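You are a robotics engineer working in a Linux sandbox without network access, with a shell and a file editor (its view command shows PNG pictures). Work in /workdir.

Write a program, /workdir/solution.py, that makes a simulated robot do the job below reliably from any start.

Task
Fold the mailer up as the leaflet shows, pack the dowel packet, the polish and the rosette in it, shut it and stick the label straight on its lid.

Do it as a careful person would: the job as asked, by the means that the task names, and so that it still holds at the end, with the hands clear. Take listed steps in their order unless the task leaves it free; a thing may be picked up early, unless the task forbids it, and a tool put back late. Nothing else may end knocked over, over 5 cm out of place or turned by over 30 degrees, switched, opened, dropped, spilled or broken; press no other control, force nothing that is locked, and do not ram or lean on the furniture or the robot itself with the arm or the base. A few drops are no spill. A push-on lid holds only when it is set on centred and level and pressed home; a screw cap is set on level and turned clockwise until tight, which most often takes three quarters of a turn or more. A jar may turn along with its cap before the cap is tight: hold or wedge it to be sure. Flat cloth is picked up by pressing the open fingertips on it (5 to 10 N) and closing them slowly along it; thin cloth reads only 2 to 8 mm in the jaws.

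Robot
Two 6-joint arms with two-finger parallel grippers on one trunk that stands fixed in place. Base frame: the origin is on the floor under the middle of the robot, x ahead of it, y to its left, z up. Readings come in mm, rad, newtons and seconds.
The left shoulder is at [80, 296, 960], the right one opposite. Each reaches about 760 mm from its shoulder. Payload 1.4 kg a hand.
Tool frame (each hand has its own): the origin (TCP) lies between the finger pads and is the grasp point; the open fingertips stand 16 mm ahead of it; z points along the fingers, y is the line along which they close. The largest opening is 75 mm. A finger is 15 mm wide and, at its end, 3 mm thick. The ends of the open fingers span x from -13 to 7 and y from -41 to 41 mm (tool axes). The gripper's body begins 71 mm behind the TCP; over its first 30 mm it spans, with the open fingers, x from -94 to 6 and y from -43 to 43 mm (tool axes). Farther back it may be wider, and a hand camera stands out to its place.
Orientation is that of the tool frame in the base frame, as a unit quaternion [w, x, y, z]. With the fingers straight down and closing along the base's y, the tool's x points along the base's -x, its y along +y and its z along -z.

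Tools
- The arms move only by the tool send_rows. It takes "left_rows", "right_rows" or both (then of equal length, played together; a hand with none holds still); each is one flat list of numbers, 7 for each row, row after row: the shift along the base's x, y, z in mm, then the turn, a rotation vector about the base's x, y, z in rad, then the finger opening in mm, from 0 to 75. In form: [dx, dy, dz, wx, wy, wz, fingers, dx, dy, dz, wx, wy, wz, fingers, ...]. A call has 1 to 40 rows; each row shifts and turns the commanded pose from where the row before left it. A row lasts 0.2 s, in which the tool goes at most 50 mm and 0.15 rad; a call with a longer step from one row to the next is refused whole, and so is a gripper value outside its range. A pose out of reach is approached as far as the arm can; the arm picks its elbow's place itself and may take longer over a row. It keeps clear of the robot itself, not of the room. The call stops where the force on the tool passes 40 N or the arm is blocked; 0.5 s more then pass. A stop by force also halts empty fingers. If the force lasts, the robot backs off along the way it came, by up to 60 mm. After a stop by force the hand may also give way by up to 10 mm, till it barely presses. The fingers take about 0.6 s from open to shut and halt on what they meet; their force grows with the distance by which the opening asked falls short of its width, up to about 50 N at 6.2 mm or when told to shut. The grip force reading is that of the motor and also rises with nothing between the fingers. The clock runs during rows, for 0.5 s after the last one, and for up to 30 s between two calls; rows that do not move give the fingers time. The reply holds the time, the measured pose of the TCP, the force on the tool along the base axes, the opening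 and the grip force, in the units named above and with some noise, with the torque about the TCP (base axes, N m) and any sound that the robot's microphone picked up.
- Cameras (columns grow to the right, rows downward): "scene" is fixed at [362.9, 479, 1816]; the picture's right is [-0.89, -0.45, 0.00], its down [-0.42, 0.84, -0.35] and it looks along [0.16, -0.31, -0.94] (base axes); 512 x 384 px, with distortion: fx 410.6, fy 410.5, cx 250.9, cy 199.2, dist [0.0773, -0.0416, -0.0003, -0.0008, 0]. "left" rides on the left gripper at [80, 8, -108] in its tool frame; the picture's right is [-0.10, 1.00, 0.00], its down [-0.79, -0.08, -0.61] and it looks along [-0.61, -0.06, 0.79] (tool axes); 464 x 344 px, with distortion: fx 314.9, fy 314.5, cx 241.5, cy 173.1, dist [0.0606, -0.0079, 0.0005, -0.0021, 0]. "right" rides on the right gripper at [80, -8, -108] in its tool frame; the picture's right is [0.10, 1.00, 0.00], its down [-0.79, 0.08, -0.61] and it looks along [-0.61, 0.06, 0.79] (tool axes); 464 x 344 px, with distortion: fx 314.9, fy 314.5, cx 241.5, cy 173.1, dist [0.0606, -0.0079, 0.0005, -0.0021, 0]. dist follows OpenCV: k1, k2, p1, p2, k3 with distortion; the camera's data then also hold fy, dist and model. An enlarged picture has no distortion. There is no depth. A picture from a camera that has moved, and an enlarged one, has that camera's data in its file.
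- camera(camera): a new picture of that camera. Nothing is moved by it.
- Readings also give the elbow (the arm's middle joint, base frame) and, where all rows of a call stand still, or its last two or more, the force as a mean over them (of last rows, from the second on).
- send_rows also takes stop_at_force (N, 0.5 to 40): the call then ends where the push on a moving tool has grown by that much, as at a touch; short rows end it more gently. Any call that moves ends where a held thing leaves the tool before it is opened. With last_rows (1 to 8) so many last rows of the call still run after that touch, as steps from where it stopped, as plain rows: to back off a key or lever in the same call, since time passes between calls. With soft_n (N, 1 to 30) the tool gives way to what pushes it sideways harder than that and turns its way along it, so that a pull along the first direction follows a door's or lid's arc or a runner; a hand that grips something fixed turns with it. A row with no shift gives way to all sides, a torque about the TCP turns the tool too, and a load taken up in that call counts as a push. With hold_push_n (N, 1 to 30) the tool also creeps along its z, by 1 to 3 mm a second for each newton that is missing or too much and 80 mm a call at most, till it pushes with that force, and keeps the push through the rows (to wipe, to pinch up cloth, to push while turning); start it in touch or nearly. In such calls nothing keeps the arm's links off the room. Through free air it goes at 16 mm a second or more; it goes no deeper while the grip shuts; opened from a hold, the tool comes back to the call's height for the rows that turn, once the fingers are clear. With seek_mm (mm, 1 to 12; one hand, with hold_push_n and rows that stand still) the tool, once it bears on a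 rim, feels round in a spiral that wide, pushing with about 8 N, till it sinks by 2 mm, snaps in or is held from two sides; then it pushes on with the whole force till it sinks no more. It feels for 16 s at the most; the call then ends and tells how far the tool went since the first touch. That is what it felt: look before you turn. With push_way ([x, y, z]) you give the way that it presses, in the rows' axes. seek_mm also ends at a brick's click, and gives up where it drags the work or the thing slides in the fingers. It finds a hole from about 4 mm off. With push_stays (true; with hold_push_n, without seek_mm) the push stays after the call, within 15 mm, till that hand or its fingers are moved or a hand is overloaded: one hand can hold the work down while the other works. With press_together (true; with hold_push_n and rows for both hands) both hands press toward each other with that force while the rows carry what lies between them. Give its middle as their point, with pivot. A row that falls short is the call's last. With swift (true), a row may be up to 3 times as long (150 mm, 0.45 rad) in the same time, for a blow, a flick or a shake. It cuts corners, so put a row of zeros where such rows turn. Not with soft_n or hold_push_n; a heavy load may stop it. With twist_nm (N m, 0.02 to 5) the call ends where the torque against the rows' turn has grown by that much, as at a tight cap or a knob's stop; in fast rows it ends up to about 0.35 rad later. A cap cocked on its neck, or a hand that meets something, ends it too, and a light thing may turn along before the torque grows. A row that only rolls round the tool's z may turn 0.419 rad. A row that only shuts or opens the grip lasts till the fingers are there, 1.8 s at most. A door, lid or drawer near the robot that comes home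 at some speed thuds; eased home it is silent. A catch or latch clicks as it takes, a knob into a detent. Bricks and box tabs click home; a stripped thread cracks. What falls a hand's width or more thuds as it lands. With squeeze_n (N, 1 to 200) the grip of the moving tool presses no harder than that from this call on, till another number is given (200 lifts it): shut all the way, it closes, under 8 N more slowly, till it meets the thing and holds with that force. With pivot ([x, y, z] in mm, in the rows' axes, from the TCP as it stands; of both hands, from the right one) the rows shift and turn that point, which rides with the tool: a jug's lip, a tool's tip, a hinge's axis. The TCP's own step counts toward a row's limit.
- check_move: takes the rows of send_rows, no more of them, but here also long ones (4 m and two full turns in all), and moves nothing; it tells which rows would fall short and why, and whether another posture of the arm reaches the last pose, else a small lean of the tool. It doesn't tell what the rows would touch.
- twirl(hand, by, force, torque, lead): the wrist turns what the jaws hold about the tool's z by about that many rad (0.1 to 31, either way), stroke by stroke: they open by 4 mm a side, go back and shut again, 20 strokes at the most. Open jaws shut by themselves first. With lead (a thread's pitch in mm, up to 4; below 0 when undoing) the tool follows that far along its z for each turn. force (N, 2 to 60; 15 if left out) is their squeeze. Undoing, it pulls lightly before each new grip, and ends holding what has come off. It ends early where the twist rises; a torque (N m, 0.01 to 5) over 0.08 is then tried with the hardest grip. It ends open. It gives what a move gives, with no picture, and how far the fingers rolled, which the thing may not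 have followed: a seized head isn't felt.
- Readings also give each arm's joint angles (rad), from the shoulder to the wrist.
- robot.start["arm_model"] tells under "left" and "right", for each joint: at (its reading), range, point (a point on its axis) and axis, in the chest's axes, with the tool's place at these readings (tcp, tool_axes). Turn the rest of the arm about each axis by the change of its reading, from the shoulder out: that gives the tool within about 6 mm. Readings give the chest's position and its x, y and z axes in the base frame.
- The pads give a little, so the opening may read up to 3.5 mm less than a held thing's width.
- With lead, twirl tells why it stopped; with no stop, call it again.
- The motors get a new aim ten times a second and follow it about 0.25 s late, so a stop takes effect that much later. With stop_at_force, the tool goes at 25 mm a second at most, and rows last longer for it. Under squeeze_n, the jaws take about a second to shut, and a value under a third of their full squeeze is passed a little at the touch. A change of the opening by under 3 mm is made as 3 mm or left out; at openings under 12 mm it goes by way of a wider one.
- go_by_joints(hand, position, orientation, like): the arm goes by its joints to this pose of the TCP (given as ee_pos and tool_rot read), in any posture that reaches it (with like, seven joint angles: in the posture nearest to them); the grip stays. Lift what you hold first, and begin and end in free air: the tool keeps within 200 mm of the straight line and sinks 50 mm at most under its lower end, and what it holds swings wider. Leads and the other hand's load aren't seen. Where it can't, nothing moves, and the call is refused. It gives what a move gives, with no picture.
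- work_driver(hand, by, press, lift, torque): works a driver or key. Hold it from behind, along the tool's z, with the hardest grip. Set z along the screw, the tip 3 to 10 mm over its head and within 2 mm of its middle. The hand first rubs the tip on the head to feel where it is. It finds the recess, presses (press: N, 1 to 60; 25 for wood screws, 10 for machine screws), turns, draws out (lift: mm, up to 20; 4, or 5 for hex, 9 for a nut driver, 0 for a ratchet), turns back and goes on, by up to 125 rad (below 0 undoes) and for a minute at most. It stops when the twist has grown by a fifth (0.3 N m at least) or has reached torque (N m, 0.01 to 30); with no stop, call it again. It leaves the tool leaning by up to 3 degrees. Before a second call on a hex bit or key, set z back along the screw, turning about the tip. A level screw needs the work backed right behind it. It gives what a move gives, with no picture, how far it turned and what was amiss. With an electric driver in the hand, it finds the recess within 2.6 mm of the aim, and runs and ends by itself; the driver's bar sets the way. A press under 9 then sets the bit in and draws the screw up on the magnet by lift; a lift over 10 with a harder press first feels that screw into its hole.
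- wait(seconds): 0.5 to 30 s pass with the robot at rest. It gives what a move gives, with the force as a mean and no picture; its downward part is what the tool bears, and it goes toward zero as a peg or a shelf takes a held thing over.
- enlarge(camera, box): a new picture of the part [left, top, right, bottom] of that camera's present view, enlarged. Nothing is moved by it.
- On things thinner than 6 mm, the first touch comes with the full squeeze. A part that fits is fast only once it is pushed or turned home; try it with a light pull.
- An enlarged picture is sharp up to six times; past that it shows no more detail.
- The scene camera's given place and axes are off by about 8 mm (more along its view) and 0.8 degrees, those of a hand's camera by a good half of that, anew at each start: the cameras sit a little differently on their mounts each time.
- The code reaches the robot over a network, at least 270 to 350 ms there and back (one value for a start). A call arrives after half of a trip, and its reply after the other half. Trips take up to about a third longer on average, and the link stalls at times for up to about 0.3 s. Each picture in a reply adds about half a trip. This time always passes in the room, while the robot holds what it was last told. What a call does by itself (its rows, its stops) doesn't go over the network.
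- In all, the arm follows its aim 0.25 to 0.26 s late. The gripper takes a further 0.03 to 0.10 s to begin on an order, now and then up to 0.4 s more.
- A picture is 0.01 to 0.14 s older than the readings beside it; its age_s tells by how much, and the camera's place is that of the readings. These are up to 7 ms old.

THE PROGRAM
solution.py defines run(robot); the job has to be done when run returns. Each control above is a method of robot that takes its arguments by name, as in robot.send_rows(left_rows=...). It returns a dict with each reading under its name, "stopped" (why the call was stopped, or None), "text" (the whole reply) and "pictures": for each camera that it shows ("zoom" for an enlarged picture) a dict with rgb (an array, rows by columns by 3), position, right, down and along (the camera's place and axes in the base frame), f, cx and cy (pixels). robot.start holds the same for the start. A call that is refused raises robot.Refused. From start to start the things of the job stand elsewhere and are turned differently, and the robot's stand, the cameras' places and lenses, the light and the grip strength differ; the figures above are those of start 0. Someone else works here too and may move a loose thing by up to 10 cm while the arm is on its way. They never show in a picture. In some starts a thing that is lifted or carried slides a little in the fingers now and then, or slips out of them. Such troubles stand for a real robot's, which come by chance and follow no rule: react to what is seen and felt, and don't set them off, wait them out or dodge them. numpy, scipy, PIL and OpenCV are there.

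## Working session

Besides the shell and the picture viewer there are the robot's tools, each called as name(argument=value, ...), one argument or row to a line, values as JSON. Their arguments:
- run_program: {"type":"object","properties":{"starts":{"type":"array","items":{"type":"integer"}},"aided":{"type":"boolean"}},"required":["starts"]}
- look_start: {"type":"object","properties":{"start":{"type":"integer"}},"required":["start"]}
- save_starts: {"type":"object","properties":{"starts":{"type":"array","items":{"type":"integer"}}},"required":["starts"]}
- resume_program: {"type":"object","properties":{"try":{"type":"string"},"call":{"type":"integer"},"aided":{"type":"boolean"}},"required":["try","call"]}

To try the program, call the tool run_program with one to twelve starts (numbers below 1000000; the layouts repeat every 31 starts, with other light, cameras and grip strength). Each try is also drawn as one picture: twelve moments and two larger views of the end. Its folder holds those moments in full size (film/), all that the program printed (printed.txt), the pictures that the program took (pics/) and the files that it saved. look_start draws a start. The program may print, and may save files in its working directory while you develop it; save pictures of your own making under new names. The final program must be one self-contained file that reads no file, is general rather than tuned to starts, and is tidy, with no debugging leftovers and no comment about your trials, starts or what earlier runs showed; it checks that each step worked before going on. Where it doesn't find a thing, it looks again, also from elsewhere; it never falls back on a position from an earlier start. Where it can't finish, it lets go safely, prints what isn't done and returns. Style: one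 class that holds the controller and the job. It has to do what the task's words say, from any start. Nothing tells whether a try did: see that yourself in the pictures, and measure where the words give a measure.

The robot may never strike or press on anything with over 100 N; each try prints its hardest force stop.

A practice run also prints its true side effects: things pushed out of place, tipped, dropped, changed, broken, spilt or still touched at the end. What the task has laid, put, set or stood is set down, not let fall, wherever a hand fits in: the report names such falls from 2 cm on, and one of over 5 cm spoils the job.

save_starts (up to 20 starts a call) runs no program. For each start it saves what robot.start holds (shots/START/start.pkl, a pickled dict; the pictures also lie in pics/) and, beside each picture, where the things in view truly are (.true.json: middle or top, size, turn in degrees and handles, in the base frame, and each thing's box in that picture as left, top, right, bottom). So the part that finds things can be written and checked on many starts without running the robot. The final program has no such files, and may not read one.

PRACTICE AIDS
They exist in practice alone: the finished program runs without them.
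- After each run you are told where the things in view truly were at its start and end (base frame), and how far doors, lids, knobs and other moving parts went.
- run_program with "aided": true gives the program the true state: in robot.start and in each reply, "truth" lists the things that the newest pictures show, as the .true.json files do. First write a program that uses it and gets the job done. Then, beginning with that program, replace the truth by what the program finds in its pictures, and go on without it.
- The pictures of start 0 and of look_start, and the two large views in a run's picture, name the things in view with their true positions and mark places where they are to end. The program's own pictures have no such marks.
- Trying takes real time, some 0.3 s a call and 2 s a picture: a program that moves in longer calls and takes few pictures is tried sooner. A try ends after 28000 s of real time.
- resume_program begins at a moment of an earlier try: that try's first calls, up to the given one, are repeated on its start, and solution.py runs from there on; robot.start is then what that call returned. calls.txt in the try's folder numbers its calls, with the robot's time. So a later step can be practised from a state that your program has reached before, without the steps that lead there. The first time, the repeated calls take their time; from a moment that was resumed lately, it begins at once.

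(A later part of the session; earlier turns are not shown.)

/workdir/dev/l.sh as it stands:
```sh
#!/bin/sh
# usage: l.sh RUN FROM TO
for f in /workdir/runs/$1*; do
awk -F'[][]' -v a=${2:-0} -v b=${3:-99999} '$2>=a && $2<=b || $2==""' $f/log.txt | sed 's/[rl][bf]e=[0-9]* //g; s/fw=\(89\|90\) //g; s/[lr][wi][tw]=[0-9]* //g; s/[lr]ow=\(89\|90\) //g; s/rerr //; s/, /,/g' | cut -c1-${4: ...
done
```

```bash
cd /workdir/dev; cat src/50_plan.py
```

```text
    # ---------------------------------------------------------------- planning

    def lay_out(self, angles, creases, script, choices, *holds):
        """All ways to work on some creases, one for each (drawback, settings), and all holds for the other hand.

        Ways in which the fingers come near card that these creases do not carry count as worse."""
        ways = [script(*settings) for _, *settings in choices]
        cards = [card_points({**angles, **s["folds"]}) for s in ways[0]]
        work = {key: np.array([[s[key] for s in way] for way in ways], float) for key in ("tip", "R", "opening", "force")}
        gap, carried = np.full(len(ways), 7.0), np.any([RIDES[name] for name in creases], 0)[SOURCE]
        for i, card in enumerate(cards):
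            card = cKDTree(card[~carried & (card[:, 2] > 2 * CARD)])
            gap = np.minimum(gap, finger_gap(card, *(work[key][:, i] for key in ("tip", "R", "opening"))))
        cost = [choice[0] for choice in choices] + (7 - gap) ** 2
        return dict(work, settings=choices, ways=ways, cards=[cKDTree(card) for card in cards], hands=dict.fromkeys(SIDES, True),
                    cost=cost - max(cost.min() - 5, 0), holds=holds and self.clear_of(holds, cards), unheld=0, weight=1, gap=gap)

    @staticmethod
    def presses(areas, height=CARD, count=12000):
        """Ways to press on one of some areas, each given by its x and y limits and its drawback; and their level."""
        rng = np.random.default_rng(1)
        opening = rng.choice((0.0, 36.0, 62.0), count)
        angles = rng.uniform((0, -58, -180), (360, 58, 180), (count, 3))
        angles[opening > 0, 2] = 0
        Rs = Rotation.from_euler("ZYZ", angles, degrees=True).as_matrix() @ DOWN
        area, half = np.array(areas, float)[rng.integers(len(areas), size=count)], np.abs(Rs[:, :2, 1].T * opening / 2).T
        low, high = np.sort(area[:, :4].reshape(-1, 2, 2)).transpose(2, 0, 1) + [half, -half]
        tips = np.c_[low + rng.random((count, 2)) * (high - low), height + sole(Rs)]
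        holds = dict(tip=np.stack([tips, tips + 10 * Z - 35 * Rs[..., 2]], 1), R=np.stack([Rs, Rs], 1),
                     opening=np.c_[opening, opening], cost=np.abs(angles[:, 1]) / 15 + area[:, 4] + 2 * (opening == 0),
                     pressed=np.ones(count))
        return {key: value[(high >= low).all(1)] for key, value in holds.items()}, height + 6

    @staticmethod
    def clamps(sides=(), front=False, lid=None):
        """Ways to hold finished walls, or a lid with this frame by an edge, between the jaws; and their level."""
        if lid:
            found = [(lid[0] @ vec(s * 66, y, CARD / 2) + lid[1], -85 * R[:, 2], R, abs(slope - 35) / 10 + (165 - y) / 10)
                     for s, y, slope, flip in product((1, -1), (145, 155, 165), range(15, 60, 10), (1, -1))
                     for R in [lid[0] @ tool_axes(vec(-s * cos(slope), -sin(slope), 0), flip * Z)] if R[2, 0] > 0 or y < 150]
        else:
            spots = [(vec(SIDES[side] * 89.7, y, 42), X) for side, y in product(sides, range(-30, 13, 6))]
            spots += [(vec(s * x, -51.6, 42), Y) for x in range(22, 65, 7) for s in (1, -1) if front]
            found = [(tip + up * Z, (28 - up) * Z - 40 * R[:, 2] * [1, 1, 0] if front else 25 * (Z - R[:, 2]), R,
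                      abs(lean) / 20 + (up if front else 5))
                     for (tip, across), up, lean, flip in product(spots, (0, 4) if front else (0,), range(-60, 61, 5), (1, -1))
                     for R in [pusher(across, 0, lean, flip)]]
        tips, backs, Rs, costs = (np.array(part) for part in zip(*found))
        return dict(tip=np.stack([tips, tips + backs], 1), R=np.stack([Rs, Rs], 1), opening=np.full((len(tips), 2), CLAMP),
                    cost=costs, pressed=0 * costs), 300 if lid else 60

    @staticmethod
    def props(count=12000):
        """Ways to stand the shut fingers against the back wall, so that they nudge the mailer ahead; and their level."""
        x, z, *angles = np.random.default_rng(1).uniform((-45, 30, -60, -65, -180), (45, 48, 10, 65, 180), (count, 5)).T
        Rs = Rotation.from_euler("XYZ", np.transpose(angles), degrees=True).as_matrix() @ DOWN
        corner = sole(turn(X, 90) @ Rs)
        tips = np.c_[x, 50 + corner, z]
        return dict(tip=np.stack([tips, tips + 14 * Y - 35 * Rs[..., 2]], 1), R=np.stack([Rs, Rs], 1),
                    opening=np.zeros((count, 2)), cost=np.abs(x) / 8 + corner / 4, pressed=np.zeros(count)), 58

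    @staticmethod
    def clear_of(kinds, cards):
        """Those of some kinds of holds that keep clear of the card as it moves, and of all of it above their level."""
        swept, clear = cKDTree(np.unique(np.concatenate(cards).round(), axis=0)), []
        moving = [card[np.abs(card - cards[0]).max(1) > 1] for card in cards]
        for holds, level in kinds:
            local = HAND[:, :3] + np.multiply.outer(holds["opening"][:, 0] / 2, HAND[:, 3])[..., None] * Y
            balls = holds["tip"][:, :, None] + (local @ holds["R"][:, 0].transpose(0, 2, 1))[:, None]
            gap = swept.query(balls, distance_upper_bound=80)[0] - CARD / 2 + TOUCH[:len(HAND)] - HAND[:, 4]
            avoided = cKDTree(np.concatenate(moving + [cards[0][cards[0][:, 2] > level]]))
            fingers = avoided.query(balls[:, :, :22], distance_upper_bound=40)[0] - HAND[:22, 4]
            k = np.flatnonzero((gap.min((1, 2)) > 4) & (fingers.min((1, 2)) > 5))[:1400]
            if holds["opening"][0, 0] == CLAMP:
                k = k[finger_gap(cKDTree(cards[0]), holds["tip"][k, 0], holds["R"][k, 0], CLAMP) > 5]
            clear.append({key: value[k] for key, value in holds.items()})
        holds = {key: np.concatenate([holds[key] for holds in clear]) for key in clear[0]}
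        return dict(holds, foot=holds["tip"][:, 0], cards=[swept, swept])

    def footing(self, options, M, origin):
        """How far inside the table's edge each option bears on the table."""
        if "foot" not in options:
            return np.full(M.shape[:-2] + (len(options["tip"]),), np.inf)
        return origin[..., :1] + M[..., 0, :] @ options["foot"].T - self.edge - 8

    def rate(self, hand, options, place, allowed=True):
        """The options that this hand can do at a place: their numbers, their room to spare and the arm's balls."""
        M, origin = box_frame(place)
        q, slack = self.solve(hand, origin + options["tip"] @ M.T, M @ options["R"])
        footing = self.footing(options, M, origin)
        k = np.flatnonzero((slack.min(1) > 0.07) & (footing > 3) & allowed)
        balls, spare = self.balls(hand, q[k], options["opening"][k]), np.minimum(80 * slack[k].min(1), footing[k])
        for i, card in enumerate(options["cards"]):
            spare = np.minimum(spare, self.gaps(balls[:, i], card, place, touch=TOUCH).min(1))
        return k[spare > 3], spare[spare > 3], balls[spare > 3]

    def choose(self, work, place):
        """The best hand, way and hold for a piece of work at a place, or None."""
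        holds, best, (M, origin) = work["holds"], dict(score=-np.inf), box_frame(place)
        for hand, allowed in work["hands"].items():
            k, spare, balls = self.rate(hand, work, place, allowed)
            if len(k) and holds:
                j, free, others = self.rate(OTHER[hand], holds, place)
                if not len(j):
                    continue
                first = np.argsort(holds["cost"][j] - np.minimum(free, 15))[:300]
                j, free, others = j[first], free[first], others[first]
                q = self.solve(OTHER[hand], origin + holds["tip"][j, 0] @ M.T, M @ holds["R"][j, 0])[0]
                give, hardest = self.pressing(OTHER[hand], q)
            merits = np.minimum(spare, 15) - work["cost"][k]
            for i in np.argsort(-merits)[:12]:
                plan = dict(settings=work["settings"][k[i]], hand=hand, way=work["ways"][k[i]], score=merits[i])
                if merits[i] <= best["score"]:
                    break
                if not holds:
                    best = plan
                    continue
                path = balls[i, work["unheld"]:]
                apart = np.minimum(gaps_between(others[:, 0], path).min(1) - 6, free)
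                pressed = holds["pressed"][j]
                press = pressed * needed_press(holds["tip"][j, 0], holds["opening"][j, 0], work["tip"][k[i]], work["force"][k[i]])
                force = pressed * np.minimum(np.clip(1.7 * press, 15, 22), hardest)
                scores = merits[i] + np.minimum(apart, 15) - 15 - holds["cost"][j] - np.maximum(press - 0.55 * force, 0)
                scores[(apart < 3) | (press > 1.1 * force)] = -np.inf
                for n in np.argsort(-scores)[:8]:
                    if scores[n] <= best["score"]:
                        break
                    hold = [stop(tip, holds["R"][j[n], 0], holds["opening"][j[n], 0]) for tip in holds["tip"][j[n]]]
                    # The robot keeps the arms clear of itself as they are commanded, not as they stand.
                    sunk = self.balls(OTHER[hand], q[n] + force[n] * give[n], 0.0)
                    if np.minimum(self.clearance(sunk) - RADII, gaps_between(sunk, path))[22:UPPER_ARM].min() > 0:
                        best = dict(plan, hold=hold, press=force[n], score=scores[n])
        return best if "way" in best else None

    def pressing(self, hand, q):
        """For many postures: how far the joints give for each newton that the tips press down, and the most they can press."""
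        tips = self.balls(hand, q[:, None] + 1e-3 * np.eye(7, 6), 0.0)[:, :, 0]
        J = 1e3 * (tips[:, :6] - tips[:, 6:])
        give = -J[..., 2] / STIFFNESS
        return give, (MOST_LAG - 24) / np.linalg.norm((give[..., None] * J).sum(1), axis=1)

    def handles(self):
        """Grips by which the mailer can be slid: a wall between the jaws, a finger in a slot or, once it is shut, a push."""
        angles, front = self.angles, self.angles["front wall"]
        if angles["lid"] + angles["back wall"] > 165:
            return [stop(22 * Z - push * (100.2, 58.6, 0), pusher(cross(push, Z), tilt, lean, flip), 60, force=push)
                    for push, (tilt, lean, flip) in
                    product((X, -X, Y, -Y), ((0, 0, 1), (25, 0, 1), (-25, 0, 1), (0, 40, 1), (0, 40, -1)))]
        tilts = [0] * int(front > 60) + [90 - front] * int(35 < front < 70)
        fronts = [stop(placed(angles, "front wall", vec(x, -95, CARD / 2)) + 8 * R[:, 2], R, CLAMP)
                  for tilt, flip, (x, lean) in product(tilts, (-1, 1), ((-30, 0), (30, 25), (-30, -25), (30, 45), (-30, -45)))
                  for R in [pusher(Y, tilt, lean, flip)]]
        slope = sum(angles[name] for name in ("back wall", "lid", "tuck"))
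        tucks = [stop(placed(angles, "tuck", vec(-lean / 2, 236, CARD / 2)), pusher(Y, slope - 90, lean, flip), 48)
                 for lean, flip in product((0, 30, -30, 55, -55), (-1, 1))
                 if 55 < slope < 135 and not any(locked(angles, side) for side in SIDES)]
        sides = [stop(vec(s * 89.7, y, z), pusher(X, 0, lean, flip), CLAMP) for (y, z, lean, flip), (side, s) in
                 product(((-14, 40, 40, -1), (-27, 40, 25, -1), (-12, 46, 25, 1), (0, 46, 30, 1)), SIDES.items())
                 if locked(angles, side)]
        slots = [stop((s * np.mean(SLOT[:2]) * X + flip * 31 * R[:, 1]) * [1, 1, 0] + sole(R, 60) * Z, R, 60, force=-(1.5 + way / 2) * Z)
                 for (way, tilt), flip, (side, s) in product(((-1, 9), (-1, 22), (1, 20)), (-1, 1), SIDES.items())
                 for R in [pusher(way * s * X, tilt, 0, flip)] if not locked(angles, side)]
        card = card_points(pushed_back(angles))
        raised = cKDTree(np.r_[card[card[:, 2] > 2 * CARD], [1e3 * Z]])
        return [grip for grip in fronts + sides + tucks + slots
                if (raised.query(grip["tip"] + HAND[22:, :3] @ grip["R"].T)[0] > HAND[22:, 4] + 6).all()
                and finger_gap(raised, grip["tip"], grip["R"], grip["opening"]) > 5]

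    def routes(self):
        """All places to which the mailer can be slid, what that costs, and a function that gives the legs there."""
        axes = [self.place[i] + step * np.arange(np.floor((low - self.place[i]) / step), (high - self.place[i]) / step + 1)
                for i, (low, high, step) in enumerate([(self.edge - 20, 580, 15), (-130, 440, 15)])]
        axes.append(self.place[2] + 7.5 * np.arange(48))
        cells = np.stack(np.meshgrid(*axes, indexing="ij"), -1)
        shape, cells = cells.shape[:3], cells.reshape(-1, 3)
        start = np.abs(cells - self.place).sum(1).argmin()
        Ms, origins = Rotation.from_euler("z", cells[:, 2:], degrees=True).as_matrix(), cells * [1, 1, 0] + TABLE * Z

        card = card_points(self.angles)
        balance = Ms[:, 0] @ card.mean(0) + origins[:, 0] - self.edge
        clearance = np.minimum(balance - 20, 30)
        rim = np.concatenate([PANELS[name]["rim"] @ R.T + t for name, (R, t) in panel_frames(self.angles).items()])
        for point in rim[np.unique(np.round(rim / 20), axis=0, return_index=True)[1]]:
            clearance = np.minimum(clearance, self.clearance(Ms @ point + origins, STAND[1 + (point[2] < 25)]) - 3)
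        valid = np.flatnonzero(clearance >= min(10, clearance[start] - 2))

        def within_reach(hand, grip, some):
            tips, Rs = origins[some] + Ms[some] @ grip["tip"], Ms[some] @ grip["R"]
            q, slack = self.solve(hand, tips, Rs)
            slack = np.minimum(slack, self.solve(hand, tips - 45 * Rs[..., 2], Rs)[1])
            k = (slack > 0.13) & (tips[:, 0] > self.edge + 45) if grip["force"][2] else slack > 0.08
            balls, some = self.balls(hand, q[k], grip["opening"]), some[k]
            wrist = (balls[:, len(HAND):][:, :3] - origins[some, None]) @ Ms[some]
            return some[(self.gaps(balls, touch=TOUCH).min(1) > 5) & (tree.query(wrist, distance_upper_bound=52)[0] > 52).all(1)]

        tree, edges, grips = cKDTree(card_points(pushed_back(self.angles))), [], self.handles()
        modes = [(hand, grips[i]) for i in self.rng.permutation(len(grips)) for hand in sorted(SIDES.keys() - self.carried)]
        modes = sorted(modes, key=lambda mode: -len(within_reach(*mode, np.array([start]))))[:28]
        if not modes:
            raise Failure("the mailer offers no hold by which to slide it")
        size, number = len(cells), np.arange(len(cells)).reshape(shape)
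        for m, (hand, grip) in enumerate(modes, 1):
            here, push = within_reach(hand, grip, valid), Ms[start] @ grip["force"]
            usable, taking = np.isin(number.ravel(), here), 300 - 200 * push[2] + grip["tip"][2] / 2 + 60 * grip["R"][2, 2]
            edges += [(here, here + m * size, np.full(len(here), taking)), (here + m * size, here, np.ones(len(here)))]
            for step in product((-1, 0, 1), repeat=3):
                if not any(step) or push[:2].any() and (step[2] or unit(vec(*step)) @ -push < 0.92):
                    continue
                there = np.roll(number, step, (0, 1, 2)).ravel()[here]
                ok = usable[there] & (np.abs(cells[there] - cells[here])[:, :2].max(1) < 16)
                weight = np.linalg.norm(np.multiply(step, (15, 15, 20))) * (1 + (30 - clearance[there[ok]]) / 10)
                edges.append((here[ok] + m * size, there[ok] + m * size, weight))
        a, b, weight = (np.concatenate(part) for part in zip(*edges))
        cost, previous = dijkstra(csr_matrix((weight, (a, b)), ((len(modes) + 1) * size,) * 2), indices=start,
                                  return_predecessors=True)
        k = np.flatnonzero(np.isfinite(cost[:size]) & (clearance > 14) & (balance > 50))

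        def first_leg(i):
            nodes = [k[i]]
            if k[i] == start:
                return None
            while nodes[0] != start:
                nodes.insert(0, previous[nodes[0]])
            nodes = np.array(nodes[1:])
            end = np.flatnonzero(nodes < size)[0]
            path = cells[nodes[:end] % size]
            path[:, 2] = np.unwrap(path[:, 2], period=360)
            return *modes[nodes[0] // size - 1], path

        return cells[k], cost[k] + 15 * (30 - clearance[k]), first_leg

    def merit(self, works, place, least):
        """How well a place suits the first piece of work and those that follow, as long as that can come to enough."""
        total, weights = 0, [work["weight"] * (1 if n else 3) for n, work in enumerate(works)]
        for n, work in enumerate(works):
            plan = total + 14 * sum(weights[n:]) > least and self.choose(work, place)
            worth = 10 + min(plan["score"], 8) / 2 + min(plan["score"], 0) if plan else -np.inf
            if n and worth < 1:
                break
            total += weights[n] * worth
        return total

    def best_place(self, works, places, costs):
        """The place that suits the first piece of work and as many of the next as can be, or None."""
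        def reach(hand, options, allowed=True):
            few = np.flatnonzero(np.broadcast_to(allowed, len(options["tip"])))
            few = few[((np.arange(41 * (len(few) > 0)) + self.rng.random()) / 41 * len(few)).astype(int)]
            total, footing = 0, self.footing({key: options[key][few] for key in {"tip", "foot"} & set(options)}, Ms[going], origins[going])
            for n, firm in zip(few, footing.T > 8):
                tips = origins[going, None] + options["tip"][n, 1::3] @ Ms[going].swapaxes(1, 2)
                Rs = Ms[going, None] @ options["R"][n, 1::3]
                free = firm & (self.clearance(tips - 100 * Rs[..., 2]) > 50).all(1)
                total += np.clip(free * self.solve(hand, tips, Rs)[1].min(1) - 0.05, 0, 0.2)
            return total

        pool = self.rng.permutation(len(places))[:2500]
        Ms = Rotation.from_euler("z", places[pool, 2:], degrees=True).as_matrix()
        origins, ease, going = places[pool] * [1, 1, 0] + TABLE * Z, -costs[pool] / 1500, np.ones(len(pool), bool)
        for work in works:
            best = np.zeros(len(pool))
            for hand, allowed in work["hands"].items():
                held = 2 * reach(OTHER[hand], work["holds"]) if work["holds"] else 2
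                best[going] = np.maximum(best[going], np.minimum(reach(hand, work, allowed), held))
            going &= best > 0
            ease += work["weight"] * going * (2 + np.minimum(best, 2) / 2)
        tried, best, enough = [], (-np.inf, None), 9 * (2 * works[0]["weight"] + sum(work["weight"] for work in works))
        for i in pool[np.argsort(-ease)]:
            if len(tried) >= (40 if best[0] > enough else 120):
                break
            if tried and distance(np.array(tried), places[i]).min() < 30:
                continue
            tried.append(places[i])
            total = self.merit(works, places[i], best[0] + costs[i] / 150) - costs[i] / 150
            for miss in ((7, 7, 4), (-7, 7, -4), (7, -7, -4), (-7, -7, 4)):
                total -= 5 * (total > best[0] and not self.choose(works[0], places[i] + miss))
            if total > best[0]:
                best = total, places[i]
        self.note("best", best[0], len(works), len(tried))
        return best[1]
```

```bash
cd /workdir/dev; cat src/80_job.py; cat wrap.py
```

```text
    # ---------------------------------------------------------------- the job

    def look_round(self):
        """Find the things that are still to be packed, and all else that is in the way."""
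        self.park(*SIDES)
        pic = self.look()
        if self.label is None:
            self.note_label(self.find_label(pic))
        self.things.update({name: thing for name, thing in self.find_things(pic).items() if name not in self.packed})
        self.find_clutter(pic)

    def get_ready(self):
        """Find all things, and calibrate both arms and all cameras on the flat blank."""
        self.park(*SIDES)
        self.sightings, self.fix = [], {hand: ARM_USUAL.copy() for hand in SIDES}
        self.place = self.find_blank(self.look())
        if self.place is None:
            raise Failure("the blank cannot be found")
        M, origin = box_frame(self.place)
        pic = self.zoom(origin + M @ BALANCE, 640)
        self.place = self.fit_edges([pic], (20, 14, 9, 6, 3, 2), (15, 5))["place"]
        self.note("sight", self.sight(pic), self.place)
        self.find_table(self.look())
        self.look_round()
        for hand in SIDES:
            self.survey(hand)
            self.park(hand)
            self.check_unmoved()
        self.label = None
        self.find_table(self.look())
        self.look_round()
        self.check()

    def next_folds(self, angles, best):
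        """The folds that may come next: their names, their works, their actions, and what should or may come of them."""
        def end_height(name):
            face, reach, *_ = ROWS[name]
            return placed(angles, face, (PANELS[name]["hinge"] + reach * PANELS[name]["out"]) * [1, 1, 0])[2]

        def swing(name, top):
            action = self.sweep if name == "front wall" and self.tries["raise the front wall"] % 2 else self.swing
            return fold(f"raise the {name}", partial(self.swing_work, angles, name, top), action, {name: sprung(top)})

        def side_fold(side):
            outer, bend = f"{side} outer wall", bend_of(angles, side)
            if bend >= 55:
                return fold(f"roll the {outer}", partial(self.roll_work, angles, side), self.roll,
                            {**side_wall(side, 89, 179), "back wall": 87}, side_wall(side, 48, 115))
            if end_height(outer) < 7 and angles[outer] < 45:
                return fold(f"lift the {outer}", partial(self.lift_work, angles, outer), self.scoop, {outer: 12})
            return fold(f"crease the {outer}", partial(self.crease_work, angles, side), self.crease,
                        side_wall(side, 18, 73), side_wall(side, 48, 20))

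        if end_height("back wall") < 12:
            return [fold("lift the lid", partial(self.lift_work, angles, "back wall"), self.scoop, {"back wall": 0, "lid": 7})]
        if best["front wall"] < 7 and angles["back wall"] < 30:
            return [fold("tip up the blank", partial(self.tip_work, angles), self.swing, {"front wall": 30}, {"back wall": 20})]
        if best["back wall"] < 25:
            return [fold("pull up the back wall", partial(self.tug_work, angles), self.tug, {"back wall": 35})]
        if best["back wall"] < 77:
            return [swing("back wall", 158)]
        if best["front wall"] < 78:
            return [swing("front wall", 166)]
        sides = [side for side in SIDES if not locked(angles, side)]
        ears = [fold(f"turn in the {ear}", partial(self.ear_work, angles, ear), self.swing, {ear: 92, PANELS[ear]["parent"]: 68})
                for ear in (f"{side} {end} ear" for side in sides for end in ("back", "front")) if angles[ear] < 72]
        walls = [fold(name, partial(self.upright_work, angles, wall), self.swing, {wall: 82})
                 for wall, least in (("back wall", 73), ("front wall", 76)) for name in [f"set the {wall} upright"]
                 if angles[wall] < least - 2 * self.tries[name] and len(sides) == 2]
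        straight = [side for side in sides if bend_of(angles, side) < 55]
        failed = sum(self.tries[f"crease the {side} outer wall"] for side in straight)
        lean, leeway = partial(fold, "lean the lid back", partial(self.lean_work, angles), self.swing), self.tries["lean the lid back"]
        if len(sides) == 1 and angles["back wall"] + angles["lid"] > 95.5 + 1.5 * leeway:
            walls.append(lean({"lid": 3}))
        elif len(sides) == 2 and straight and angles["back wall"] > self.upright(angles) + max(2.5 - 3 * failed, 0) + 2 * leeway:
            walls.append(lean({"back wall": self.upright(angles) - 2}))
        seats = [fold(name, partial(self.seat_work, angles, side), self.dab, {}) for side in SIDES.keys() - self.latched
                 for name in [f"seat the {side} wall"] if angles is self.angles and self.clicks < 2 and self.tries[name] < 2]
        return ears or walls or [side_fold(side) for side in straight or sides] or seats

    def next_flaps(self, angles, best):
        """The folds that may come next on the lid. Only the spring of its tuck holds it shut, so that is bent sparingly."""
        lowered, home = angles["lid"] + angles["back wall"] - 90, {"lid": 90, "tuck": 90, "back wall": 90}
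        if lowered > 60:
            again = self.tries["press the lid home"] < (3 if self.ajar or lowered < 84 else 1)
            return [fold("press the lid home", partial(self.home_work, angles), self.press_home, home)] * (
                again and angles is self.angles)
        if angles["tuck"] < 56 - 2 * self.tries["fold the tuck"] and min(angles[wing] for wing in LID_FLAPS[1:]) < 30:
            top = 122 + 4 * self.tries["fold the tuck"]
            return [fold("fold the tuck", partial(self.tuck_work, angles, top), self.sweep, {"tuck": 64})]
        wings = [fold(f"fold the {wing}", partial(self.wing_work, angles, wing), self.sweep, {wing: 92})
                 for wing in LID_FLAPS[1:] if angles[wing] < 84 - 2 * self.tries[f"fold the {wing}"]]
        return wings or [fold("put the tuck in", partial(self.enter_work, angles), self.enter, home, {"lid": 33, "tuck": 62})]

    def relocate(self, works):
        """Slide the mailer to where the first of these pieces of work can be done, and as many more as can be."""
        self.tries["slide"] += 1
        self.look_round()
        places, costs, first_leg = self.routes()
        target = self.best_place(works, places, costs)
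        if target is None:
            raise Failure("there is no place at which the hands reach the mailer")
        merit = self.merit(works, target, -np.inf)
        for legs in range(1, 7):
            leg = first_leg(distance(places, target).argmin())
            self.note("target", target, merit, leg and (leg[0], len(leg[2]), leg[2][-1].round().tolist(), leg[1]["tip"].round().tolist()))
            if leg is None:
                return
            self.slide(*leg)
            self.check()
            if distance(self.place, target) < 30 or self.merit(works, self.place, merit - 7 * legs) > merit - 7 * legs:
                return
            places, costs, first_leg = self.routes()

    def outlook(self, next_folds, count=6):
        """The works of the folds ahead, if each comes out as it should."""
        angles, best, works = self.angles, self.best, []
        while len(works) < count and (folds := next_folds(angles, best)):
            works.append(folds[0][1]())
            angles = {**angles, **folds[0][3][0]}
            best = {name: max(best[name], angle) for name, angle in angles.items()}
        return works

    def fold_once(self, next_folds):
        """Make one of the next folds, or slide the mailer to where that can be done; tells whether any was left."""
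        self.best = {name: max(self.best[name], angle) for name, angle in self.angles.items()}
        folds = next_folds(self.angles, self.best)
        for name, lay_out, action, outcomes in folds:
            work = lay_out()
            work["cost"] += min(self.tries[name], 2) * self.rng.uniform(-2, 2, len(work["cost"]))
            plan = self.choose(work, self.place)
            self.note("fold", name, plan and plan["score"])
            if plan and plan["score"] > -6 - 8 * self.tries["slide"]:
                self.begin(name)
                self.carry_out(plan, action)
                self.mark("done")
                self.check(*outcomes)
                self.mark(name)
                return True
        if folds:
            self.relocate(self.outlook(next_folds))
            self.mark("relocated")
        return bool(folds)

    def fold_tray(self):
        """A blank that rocks on its back wall's crease only looks as if its front wall had been raised."""
        self.angles["front wall"] *= self.tries["tip up the blank"] > 0
        return self.fold_once(self.next_folds)

    def shut_once(self):
        """With its tuck folded the mailer is hard to slide, so it first goes to where the whole lid can be worked on."""
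        if not self.tries["fold the tuck"] and not self.tries["slide"]:
            works = self.outlook(self.next_flaps)
            if grips := self.label and self.label_grips():
                shut = {**self.angles, **dict.fromkeys(("back wall", "lid", *LID_FLAPS), 90)}
                works.append(dict(self.label_work(shut, grips), weight=0.12))
            if not all((plan := self.choose(work, self.place)) and plan["score"] > 4 for work in works):
                self.relocate(works)
                self.mark("relocated")
        return self.fold_once(self.next_flaps)

    def begin(self, name):
        """Count a try at something, and give up what never comes out right."""
        self.tries[name] += 1
        self.tries["slide"] = 0
        if self.tries[name] > 9:
            raise Failure(f"it does not work to {name}")

    def search(self, hand, find, near):
        """What a function finds in a hand's pictures: first where it is thought to be, then all over the table."""
        spots = [vec(self.edge + x, y, TABLE) for x, y in ((120, -330), (320, -330), (320, -110), (120, -110), (220, 110))]
        for spot in spots if near is None else [near, near, *spots]:
            q, _, Rs = self.views(hand, spot, 15, (220, 320))
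            if len(q):
                self.travel(hand, q[np.argmin(4 * Rs[:, 2, 2] + np.abs(q - self.aim[hand]).max(1))], 75)
                if found := find(self.look(hand)):
                    return found
        return None

    def locate(self, name):
        """Find a thing on the table from above, and then more exactly with the right hand's camera; tells whether it is there."""
        self.look_round()
        self.note("from above", name, name in self.things and (self.things[name]["middle"].round(1), self.things[name]["yaw"], self.things[name]["match"]))
        found = self.search("right", lambda pic: self.find_things(pic).get(name), self.things.get(name, {}).get("middle"))
        self.note("from near", name, found and (found["middle"].round(1), found["yaw"], found["match"]), self.truth.get(name))
        if found:
            self.things[name] = found
            self.map_room()
        return bool(found)

    def pack(self, name):
        """One try at packing a thing; tells whether it is still to be packed."""
        if name in self.packed:
            return False
        if not self.locate(name):
            raise Failure(f"the {name} cannot be found")
        work = self.pack_work(self.angles, name)
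        plan = self.choose(work, self.place)
        self.note("pack", name, plan and (plan["score"], plan["settings"]))
        if plan is None:
            self.relocate([work] + [self.pack_work(self.angles, other) for other in self.things if other != name])
            self.mark("relocated")
            return True
        self.begin(f"pack the {name}")
        grip = plan["settings"][5]
        if self.fetch(name, grip):
            thing = self.things.pop(name)
            self.map_room()
            try:
                self.set_down(name, plan)
            finally:
                if name not in self.packed and self.holding(name):
                    self.put_back(thing, grip)
            self.check()
            self.mark("packed")
        return name not in self.packed

    def take_label(self):
        """One try at taking the label off its feeder, once the lid is within reach; tells whether it is still there."""
        self.look_round()
        if self.label:
            self.note_label(self.find_label(self.zoom(self.label[0], 330)))
        else:
            self.note_label(self.search("right", self.find_label, None))
        if not self.label:
            raise Failure("the label cannot be found")
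        work = self.label_work(self.angles, self.label_grips())
        plan = self.choose(work, self.place)
        if plan is None:
            self.relocate([work, self.dab_work(self.angles, LABEL_SPOT)])
            return True
        hand, grip = plan["hand"], plan["settings"][2]
        self.note("label", hand, plan["settings"], plan["score"], self.label, self.truth.get("label"))
        self.begin("take the label")
        self.note_label(self.search(hand, self.find_label, self.label[0]))
        self.note("near", self.label)
        if self.peel(hand, grip):
            self.carried = {hand: grip}
        return not self.carried

    def lay_label(self):
        """One try at laying the label on the lid; tells whether it is still held."""
        if not self.carried:
            return False
        (hand, grip), = self.carried.items()
        work = self.label_work(self.angles, [(0, hand, grip)])
        plan = self.choose(work, self.place)
        if plan is None:
            self.relocate([work])
        else:
            self.lay(plan)
        return bool(self.carried)

    def label_on_lid(self):
        """The label's middle in the box's frame, and how far it is from straight."""
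        self.check()
        M, origin = box_frame(self.place)
        found = self.find_label(self.zoom(origin + M @ LABEL_SPOT, 330), LABEL_SPOT[2])
        found = found or self.search("right", partial(self.find_label, height=LABEL_SPOT[2]), origin + M @ LABEL_SPOT)
        self.note("on lid", found and ((found[0] - origin) @ M, wrap(found[1] - self.place[2], 90)), self.truth.get("label"))
        if not found or (np.abs((found[0] - origin) @ M)[:2] > (70, 25)).any():
            raise Failure("the label is not on the lid")
        return (found[0] - origin) @ M, wrap(found[1] - self.place[2], 90)

    def press_label(self):
        """One try at pressing the label on; tells whether that is still to be done."""
        work = self.dab_work(self.angles, self.label_on_lid()[0])
        plan = self.choose(work, self.place)
        if plan is None:
            self.relocate([work])
            return True
        self.carry_out(plan, self.dab)
        if abs(skew := self.label_on_lid()[1]) > 5:
            print(f"Not done: the label sits {abs(skew):.0f} degrees askew.")
        return False

    def persist(self, step):
        """Repeat a step while something is left of it; after a failure, take stock and try again."""
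        failure, failures = None, 0
        while failures < 6:
            try:
                if failure and step != self.get_ready:
                    self.check()
                if self.tries["slide"] > 6:
                    raise Failure("the mailer cannot be slid to where the hands reach it")
                if not step():
                    return
                failure = None
            except Failure as error:
                failure, failures = error, failures + 1
                self.note("FAILURE", error, self.where(error))
        raise failure

    def steps(self):
        return {"find the blank": self.get_ready, "fold up the tray": self.fold_tray,
                **{f"pack the {name}": partial(self.pack, name) for name in THINGS},
                "shut the mailer": self.shut_once, "take the label": self.take_label,
                "lay it on the lid": self.lay_label, "press it on": self.press_label}

    def run(self):
        steps = self.steps()
        try:
            for name in list(steps):
                self.persist(steps[name])
                del steps[name]
                self.mark("STEP " + name)
        except Failure as failure:
            print(f"Not done: {', '.join(steps)}, because {failure}.")
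        if self.ajar:
            print("Not done: the lid does not go all the way home.")
        for hand in self.away[::-1]:
            try:
                self.park(hand)
            except Failure as failure:
                print(f"Not done: clear the {hand} hand away, because {failure}.")


def run(robot):
    MailerJob(robot).run()
import pickle,json,sys,os,time,traceback,glob,subprocess
from job import *
del run
def fmt(x):
    if isinstance(x,(np.ndarray,float,np.floating)): return np.round(x,1).tolist()
    return x
LOC={'mailer':(0,0),'mailer back wall':(0,78.2),'mailer front wall':(0,-77.8),'mailer lid':(0,154.4)}
for s_,n_ in((1,'right'),(-1,'left')):
    for k_,v_ in{'back ear':(112,76.7),'front ear':(112.2,-76.6),'inner wall':(178.8,0),'outer wall':(120,0),'wall top':(149.8,0),'lid wing':(101,155.4)}.items():LOC[f'mailer {n_} {k_}']=(s_*v_[0],v_[1])
def truepose(T):
    T=[t for t in T if t['name'] in LOC and t['centre'][2]<743]
    a=np.array([complex(*LOC[t['name']]) for t in T]);b=np.array([complex(*t['centre'][:2]) for t in T])
    z=((b-b.mean())*np.conj(a-a.mean())).sum();z/=abs(z);o=b.mean()-z*a.mean();return vec(o.real,o.imag,np.degrees(np.angle(z)))
STD={'time','chest position','chest axes'}|{h+'_'+k for h in SIDES for k in('ee_pos','tool_rot','wrist_force','moment','gripper_width','grip_force','joint angles','elbow')}
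def short(n): return ''.join(w[0] for w in n.split())
def pname(t): return t['name'][7:].replace('lid wing','wing').replace('lid tuck','tuck').replace('tuck flap','tuck')
def upgrade(s):
    for k,v in dict(away=['right','left'],corrected={h:0*Z for h in SIDES},best=dict(s.angles),tries=Counter(),clicks=0,latched=set(),clamped=None,ajar=False,packed={},carried={}).items(): s.__dict__.setdefault(k,v)
class Dev(MailerJob):
    def __init__(s,robot,resume=None):
        f=open('log.txt','w')
        if resume:
            s.__dict__.update(pickle.load(open(glob.glob(f'/workdir/runs/{resume[0]}*/st_{resume[1]}.pkl')[0],'rb')));s.robot=robot
            if s.feeder is None: s.feeder=np.zeros((0,3))
            s.map_room();upgrade(s)
            if 'friction' not in s.__dict__: s.friction={h:FRICTION.copy() for h in SIDES};s.doubt={h:np.diag(DOUBT**2) for h in SIDES}
        else:
            s.n=0;s.truth={};s.fresh=[];super().__init__(robot);s.upd(robot.start)
        s.f=f;s.keep=True
    def upd(s,r):
        if r.get('truth'): s.fresh=[t['name'] for t in r['truth']]
        for t in r.get('truth') or []: s.truth[t['name']]=t
    def say(s,*a): print(f'[{s.n}]',*map(fmt,a),file=s.f,flush=True)
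    note=say
    def mark(s,name=''):
        pickle.dump({**{k:v for k,v in s.__dict__.items() if k not in('robot','f','room','quorum')},'clutter':s.clutter.astype(np.float32),'now':{k:v for k,v in s.now.items() if k!='pictures'},'lens':{c:{k:(v if k!='rgb' else np.zeros((*v.shape[:2],0))) for k,v in p.items()} for c,p in s.lens.items()}},open(f'st_{s.n}.pkl','wb'));s.say('MARK',name,'t',s.now['time'])
    def call(s,name,**k):
        if s.now['time']>getattr(s,'cap',1e9): raise TimeoutError('cap')
        if s.n%10==0 and len(glob.glob('/workdir/dev/dead/*'))>=getattr(s,'quorum',lambda t:99)(s.now['time']): raise TimeoutError('quorum')
        before={h:s.joints(h) for h in SIDES};r=super().call(name,**k);s.n+=1;s.upd(r)
        if name=='send_rows' and getattr(s,'verbose',0):
            for h in SIDES:
                if h+'_rows' in k:
                    D=lambda a:' '.join(f'{v:5.2f}' for v in np.degrees(a));q=s.joints(h);M,o=box_frame(s.place)
                    s.say(h[0],len(k[h+'_rows'])//7,'dq',D(q-before[h]),'| lag',D(s.command[h]-q),'| e',D(s.aim[h]-s.links(h)),'| w',D(s.friction[h]),(s.pose(h)[0]-s.goal(h)[0])@M)
        if r.get('stopped'): s.say('STOPPED',r['stopped'])
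        for l in r['text'].split('\n'):
            if name=='send_rows' and l.split(':')[0] not in STD and 'joints allow' not in l and 'mean force' not in l and 'stops so far' not in l and 'stopped in' not in l: s.say('TEXT',l[:300])
        return r
    def force(s,h): return np.array(s.now[h+"_wrist_force"],float)
    def look(s,hand=None,box=None):
        pic=super().look(hand,box)
        if s.keep:
            name=f"p{s.n:04d}{(hand or 's')[0]}"
            cv2.imwrite(name+'.png',pic['rgb'][:,:,::-1])
            d={k:v for k,v in pic.items() if k not in('rgb','warmth','light','hidden')}
            d.update(hidden=cv2.imencode('.png',pic['hidden'])[1],truth={n:s.truth[n] for n in s.fresh},place=s.place,angles=dict(s.angles),poses={h:(*s.pose(h),s.width(h),s.links(h)) for h in SIDES})
            pickle.dump(d,open(name+'.pic','wb'))
        return pic
    def tang(s):
        return ' '.join(short(pname(t))+'='+str(int(t['now'])) for t in s.truth.values() if t.get('now') and t['name'] in s.fresh)
    def take_truth(s):
        for t in s.truth.values():
            if 'now' in t and pname(t) in s.angles and t['name'] in s.fresh: s.angles[pname(t)]=float(t['now'])
    def st(s,h,tag=''):
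        p,R=s.pose(h);g,G=s.goal(h);M,o=box_frame(s.place)
        s.say(tag,h[0],'tipM',(p-o)@M,'err',(p-g)@M,'rerr',np.degrees(np.linalg.norm(log(R@G.T))),'F',s.force(h)@M,'g',s.width(h))
    def tq(s,h,tag=''):
        q=s.joints(h);p,R,pts,ax=s.forward(h,q);J=np.vstack([cross(ax,p-pts).T/1000,ax.T]);t=-J.T@np.r_[s.force(h),s.now[h+'_moment']];lag=s.command[h]-q
        s.say(tag,h[0],'lag',np.degrees(lag),'tq',np.round(t,2).tolist(),'K',(t/lag).round().tolist(),'F',s.force(h))
    def W(s,p,R=None,g=None,F=None):
        M,o=box_frame(s.place)
        return (None if p is None else o+M@vec(*p),None if R is None else M@R,g,None if F is None else M@vec(*F))
    def snap(s,name='',p=(0,0,20),w=420):
        pic=s.zoom(s.W(p)[0],w);t=s.truth.get('mailer inside');s.say(name,s.tang(),'| in',t and (t.get('top'),t['yaw']));return pic
    def spy(s,h):
        pic=s.look(h);tip=s.pose(h)[0];M=box_frame(s.place)[0]
        fit=max((s.fit_edges([pic],(16,10,6,3,2),(6,4),start=dict(place=s.place+M@vec(d,0,0),angles=s.angles)) for d in(-16,0,16)),key=lambda f:f['hit'].sum())
        eye,R=fit['cameras'][0];A=R@pic['R'].T@s.pose(h)[1];c=eye+R@((tip-pic['at'])@pic['R']);low=-np.sign(A[2,1])*(s.width(h)/2+1.5)*A[:,1]
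        s.say('spy',c+low,'yaw',wrap(heading(A[:,1]),180),fit['hit'].sum(),len(fit['hit']))
    def closeup(s,h):
        if getattr(s,'peeking',1): s.look(h,(170,110,310,215))
    def where(s,e): return [f.name for f in traceback.extract_tb(e.__traceback__)][1:]
    def go_on(s,first,last=99,cap=1e9,most=9):
        s.cap=s.now['time']+cap;s.most=most
        try:
            for name,step in list(s.steps().items())[first:last]:
                s.persist(step);s.mark('STEP '+name)
            s.park(*SIDES)
        except Exception:
            s.say(traceback.format_exc());open(f'/workdir/dev/dead/{os.getpid()}_{time.time()}','w')
            try: s.cap=1e9;s.quorum=lambda t:99;s.look()
            except Exception: pass
    def begin(s,name):
        super().begin(name)
        if name in getattr(s,'stop_before',()): raise TimeoutError('stop before '+name)
        if s.tries[name]>getattr(s,'most',9): raise TimeoutError('tries '+name)
        s.watching=name in getattr(s,'watched',())
    def watch(s):
        if getattr(s,'watching',0): s.peek('')
    def peek(s,tag='peek'):
        if getattr(s,'peeking',1): s.snap(tag,w=520,p=(0,30,30))
    def check(s,*outcomes):
        t=time.process_time();s.inspect(*outcomes);s.say('seen',s.place,' '.join(f'{short(n)}={a:.0f}' for n,a in s.angles.items() if abs(a)>.5),'| true',s.tang(),s.tplace(),round(time.process_time()-t,1))
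        if s.truth.get('mailer lid',{}).get('now',0)>65 and not s.packed: raise TimeoutError('lid overbent')
    def tplace(s):
        t=s.truth.get('mailer inside');m=s.truth.get('mailer');return t and (t.get('top') or t.get('centre'),t['yaw']),m and (m['centre'],m['yaw'])
def loadpic(f):
    d=pickle.load(open(f[:-4]+'.pic','rb'));d['rgb']=cv2.imread(f[:-4]+'.png')[:,:,::-1].copy();d['hidden']=cv2.imdecode(d['hidden'],0)
    rgb=cv2.GaussianBlur(d['rgb'].astype(np.float32),(0,0),.7);d['warmth']=1.25*rgb[...,0]-rgb[...,2];d['light']=100*np.log(rgb.mean(2)+20)
    return d
def loadstate(run,n):
    s=Dev.__new__(Dev);s.__dict__.update(pickle.load(open(glob.glob(f'/workdir/runs/{run}*/st_{n}.pkl')[0],'rb')));s.f=sys.stdout;upgrade(s);s.map_room();return s
```

```bash
cd /workdir/dev; cat k.sh; grep -n "fold crease\|fold lift" /workdir/runs/103_start61*/log.txt | cut -c1-150; cat /tmp/f3.py; python3 /tmp/f3.py | cut -c1-220 | head -80
```

```text
#!/bin/sh
# short log: k.sh RUN FROM TO [width]
./l.sh $1 ${2:-0} ${3:-99999} ${4:-150} | grep -v "unmoved\|MARK done\|extra \[\| spy \| refine \| match \|^ \| touch \| loaded \| hold [lr] \| slid \| rubbed \| best \|Traceback\|^$\| plan \| dab "
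11:[54] fold lift the lid None
30:[76] fold lift the lid 14.3
50:[111] fold lift the lid 14.3
312:[451] fold lift the left outer wall 8.4
330:[480] fold crease the left outer wall 2.0
360:[517] fold lift the right outer wall 2.3
382:[558] fold lift the right outer wall None
390:[569] fold lift the right outer wall 10.3
412:[611] fold lift the right outer wall 10.7
434:[653] fold lift the right outer wall 12.5
456:[690] fold lift the right outer wall 13.6
474:[719] fold crease the right outer wall 10.2
488:[738] fold crease the right outer wall 10.3
501:[756] fold crease the right outer wall 11.6
514:[775] fold crease the right outer wall 10.5
528:[794] fold crease the right outer wall 13.3
541:[812] fold crease the right outer wall 11.0
import glob,re,sys
g=lambda s,k:(re.findall(r'\b'+k+r'=(-?\d+)',s) or ['?'])[0]
for d in sorted(glob.glob('/workdir/runs/10[23]_start*')):
    L=open(d+'/log.txt').read().split('\n');o=[];pk=''
    for i,l in enumerate(L):
        if ' peek ' in l: pk=l
        if ' seen ' in l and '| true' in l: a,b=l.split('| true')
        m=re.search(r'MARK (lift|crease) the (\w)\w+ outer',l)
        if m:
            s=m[2];o.append(f"{m[1][0]}{s}:"+(f"pk{g(pk,s+'ow')} " if m[1]=='lift' else '')+f"{g(a,s+'ow')}/{g(b,s+'ow')}"+(f",{g(a,s+'wt')}" if m[1]=='crease' else ''));pk=''
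    if o: print(d.split('/')[-1].replace('start',''),' | '.join(o))
102_36 ll:pk25 11/6 | cl:21/20,72 | lr:pk0 1/0 | lr:pk0 1/0 | lr:pk18 12/3 | cr:19/17,73
102_51 ll:pk13 9/0 | cl:18/18,72 | lr:pk? 8/2 | cr:19/18,72
102_54 ll:pk13 10/0 | cl:21/21,73 | lr:pk25 8/6 | cr:14/14,73
102_59 ll:pk13 9/? | cl:17/17,72 | lr:pk12 8/? | cr:19/18,72
102_66 ll:pk15 9/0 | cl:19/19,73 | lr:pk13 8/0 | cr:17/16,73
102_69 ll:pk29 8/8 | cl:21/20,72 | lr:pk19 7/3 | cr:32/?,69
102_71 ll:pk21 10/4 | cl:18/18,73 | lr:pk16 7/1 | cr:18/18,73
102_74 ll:pk14 7/0 | cl:20/20,72 | lr:pk23 5/5 | cr:18/17,73
103_53 ll:pk22 9/4 | cl:19/19,72 | lr:pk14 7/0 | cr:19/18,72
103_54 ll:pk14 10/0 | cl:17/15,72 | lr:pk15 8/0 | cr:18/17,72
103_59 ll:pk20 8/3 | cl:18/16,72 | lr:pk22 4/5 | cr:18/18,70
103_61 ll:pk16 9/1 | cl:21/19,72 | lr:pk0 ?/0 | lr:pk1 ?/1 | lr:pk0 ?/0 | lr:pk0 ?/0 | lr:pk24 6/6 | cr:7/7,2 | cr:7/8,? | cr:8/8,? | cr:9/9,? | cr:9/10,3
103_63 ll:pk24 10/6 | lr:pk20 10/3 | cl:21/20,72 | cr:19/19,72
103_75 ll:pk17 8/2 | cl:21/20,73 | lr:pk24 6/6 | cr:6/6,? | cr:8/8,? | cr:8/7,? | cr:30/?,61
103_76 ll:pk12 4/0 | cl:21/20,73 | lr:pk14 4/0 | cr:17/17,73
103_77 ll:pk15 10/1 | cl:20/20,73 | lr:pk19 9/3 | cr:17/17,73
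103_80 ll:pk18 8/2 | cl:19/17,73 | lr:pk18 10/3 | cr:20/18,72
```

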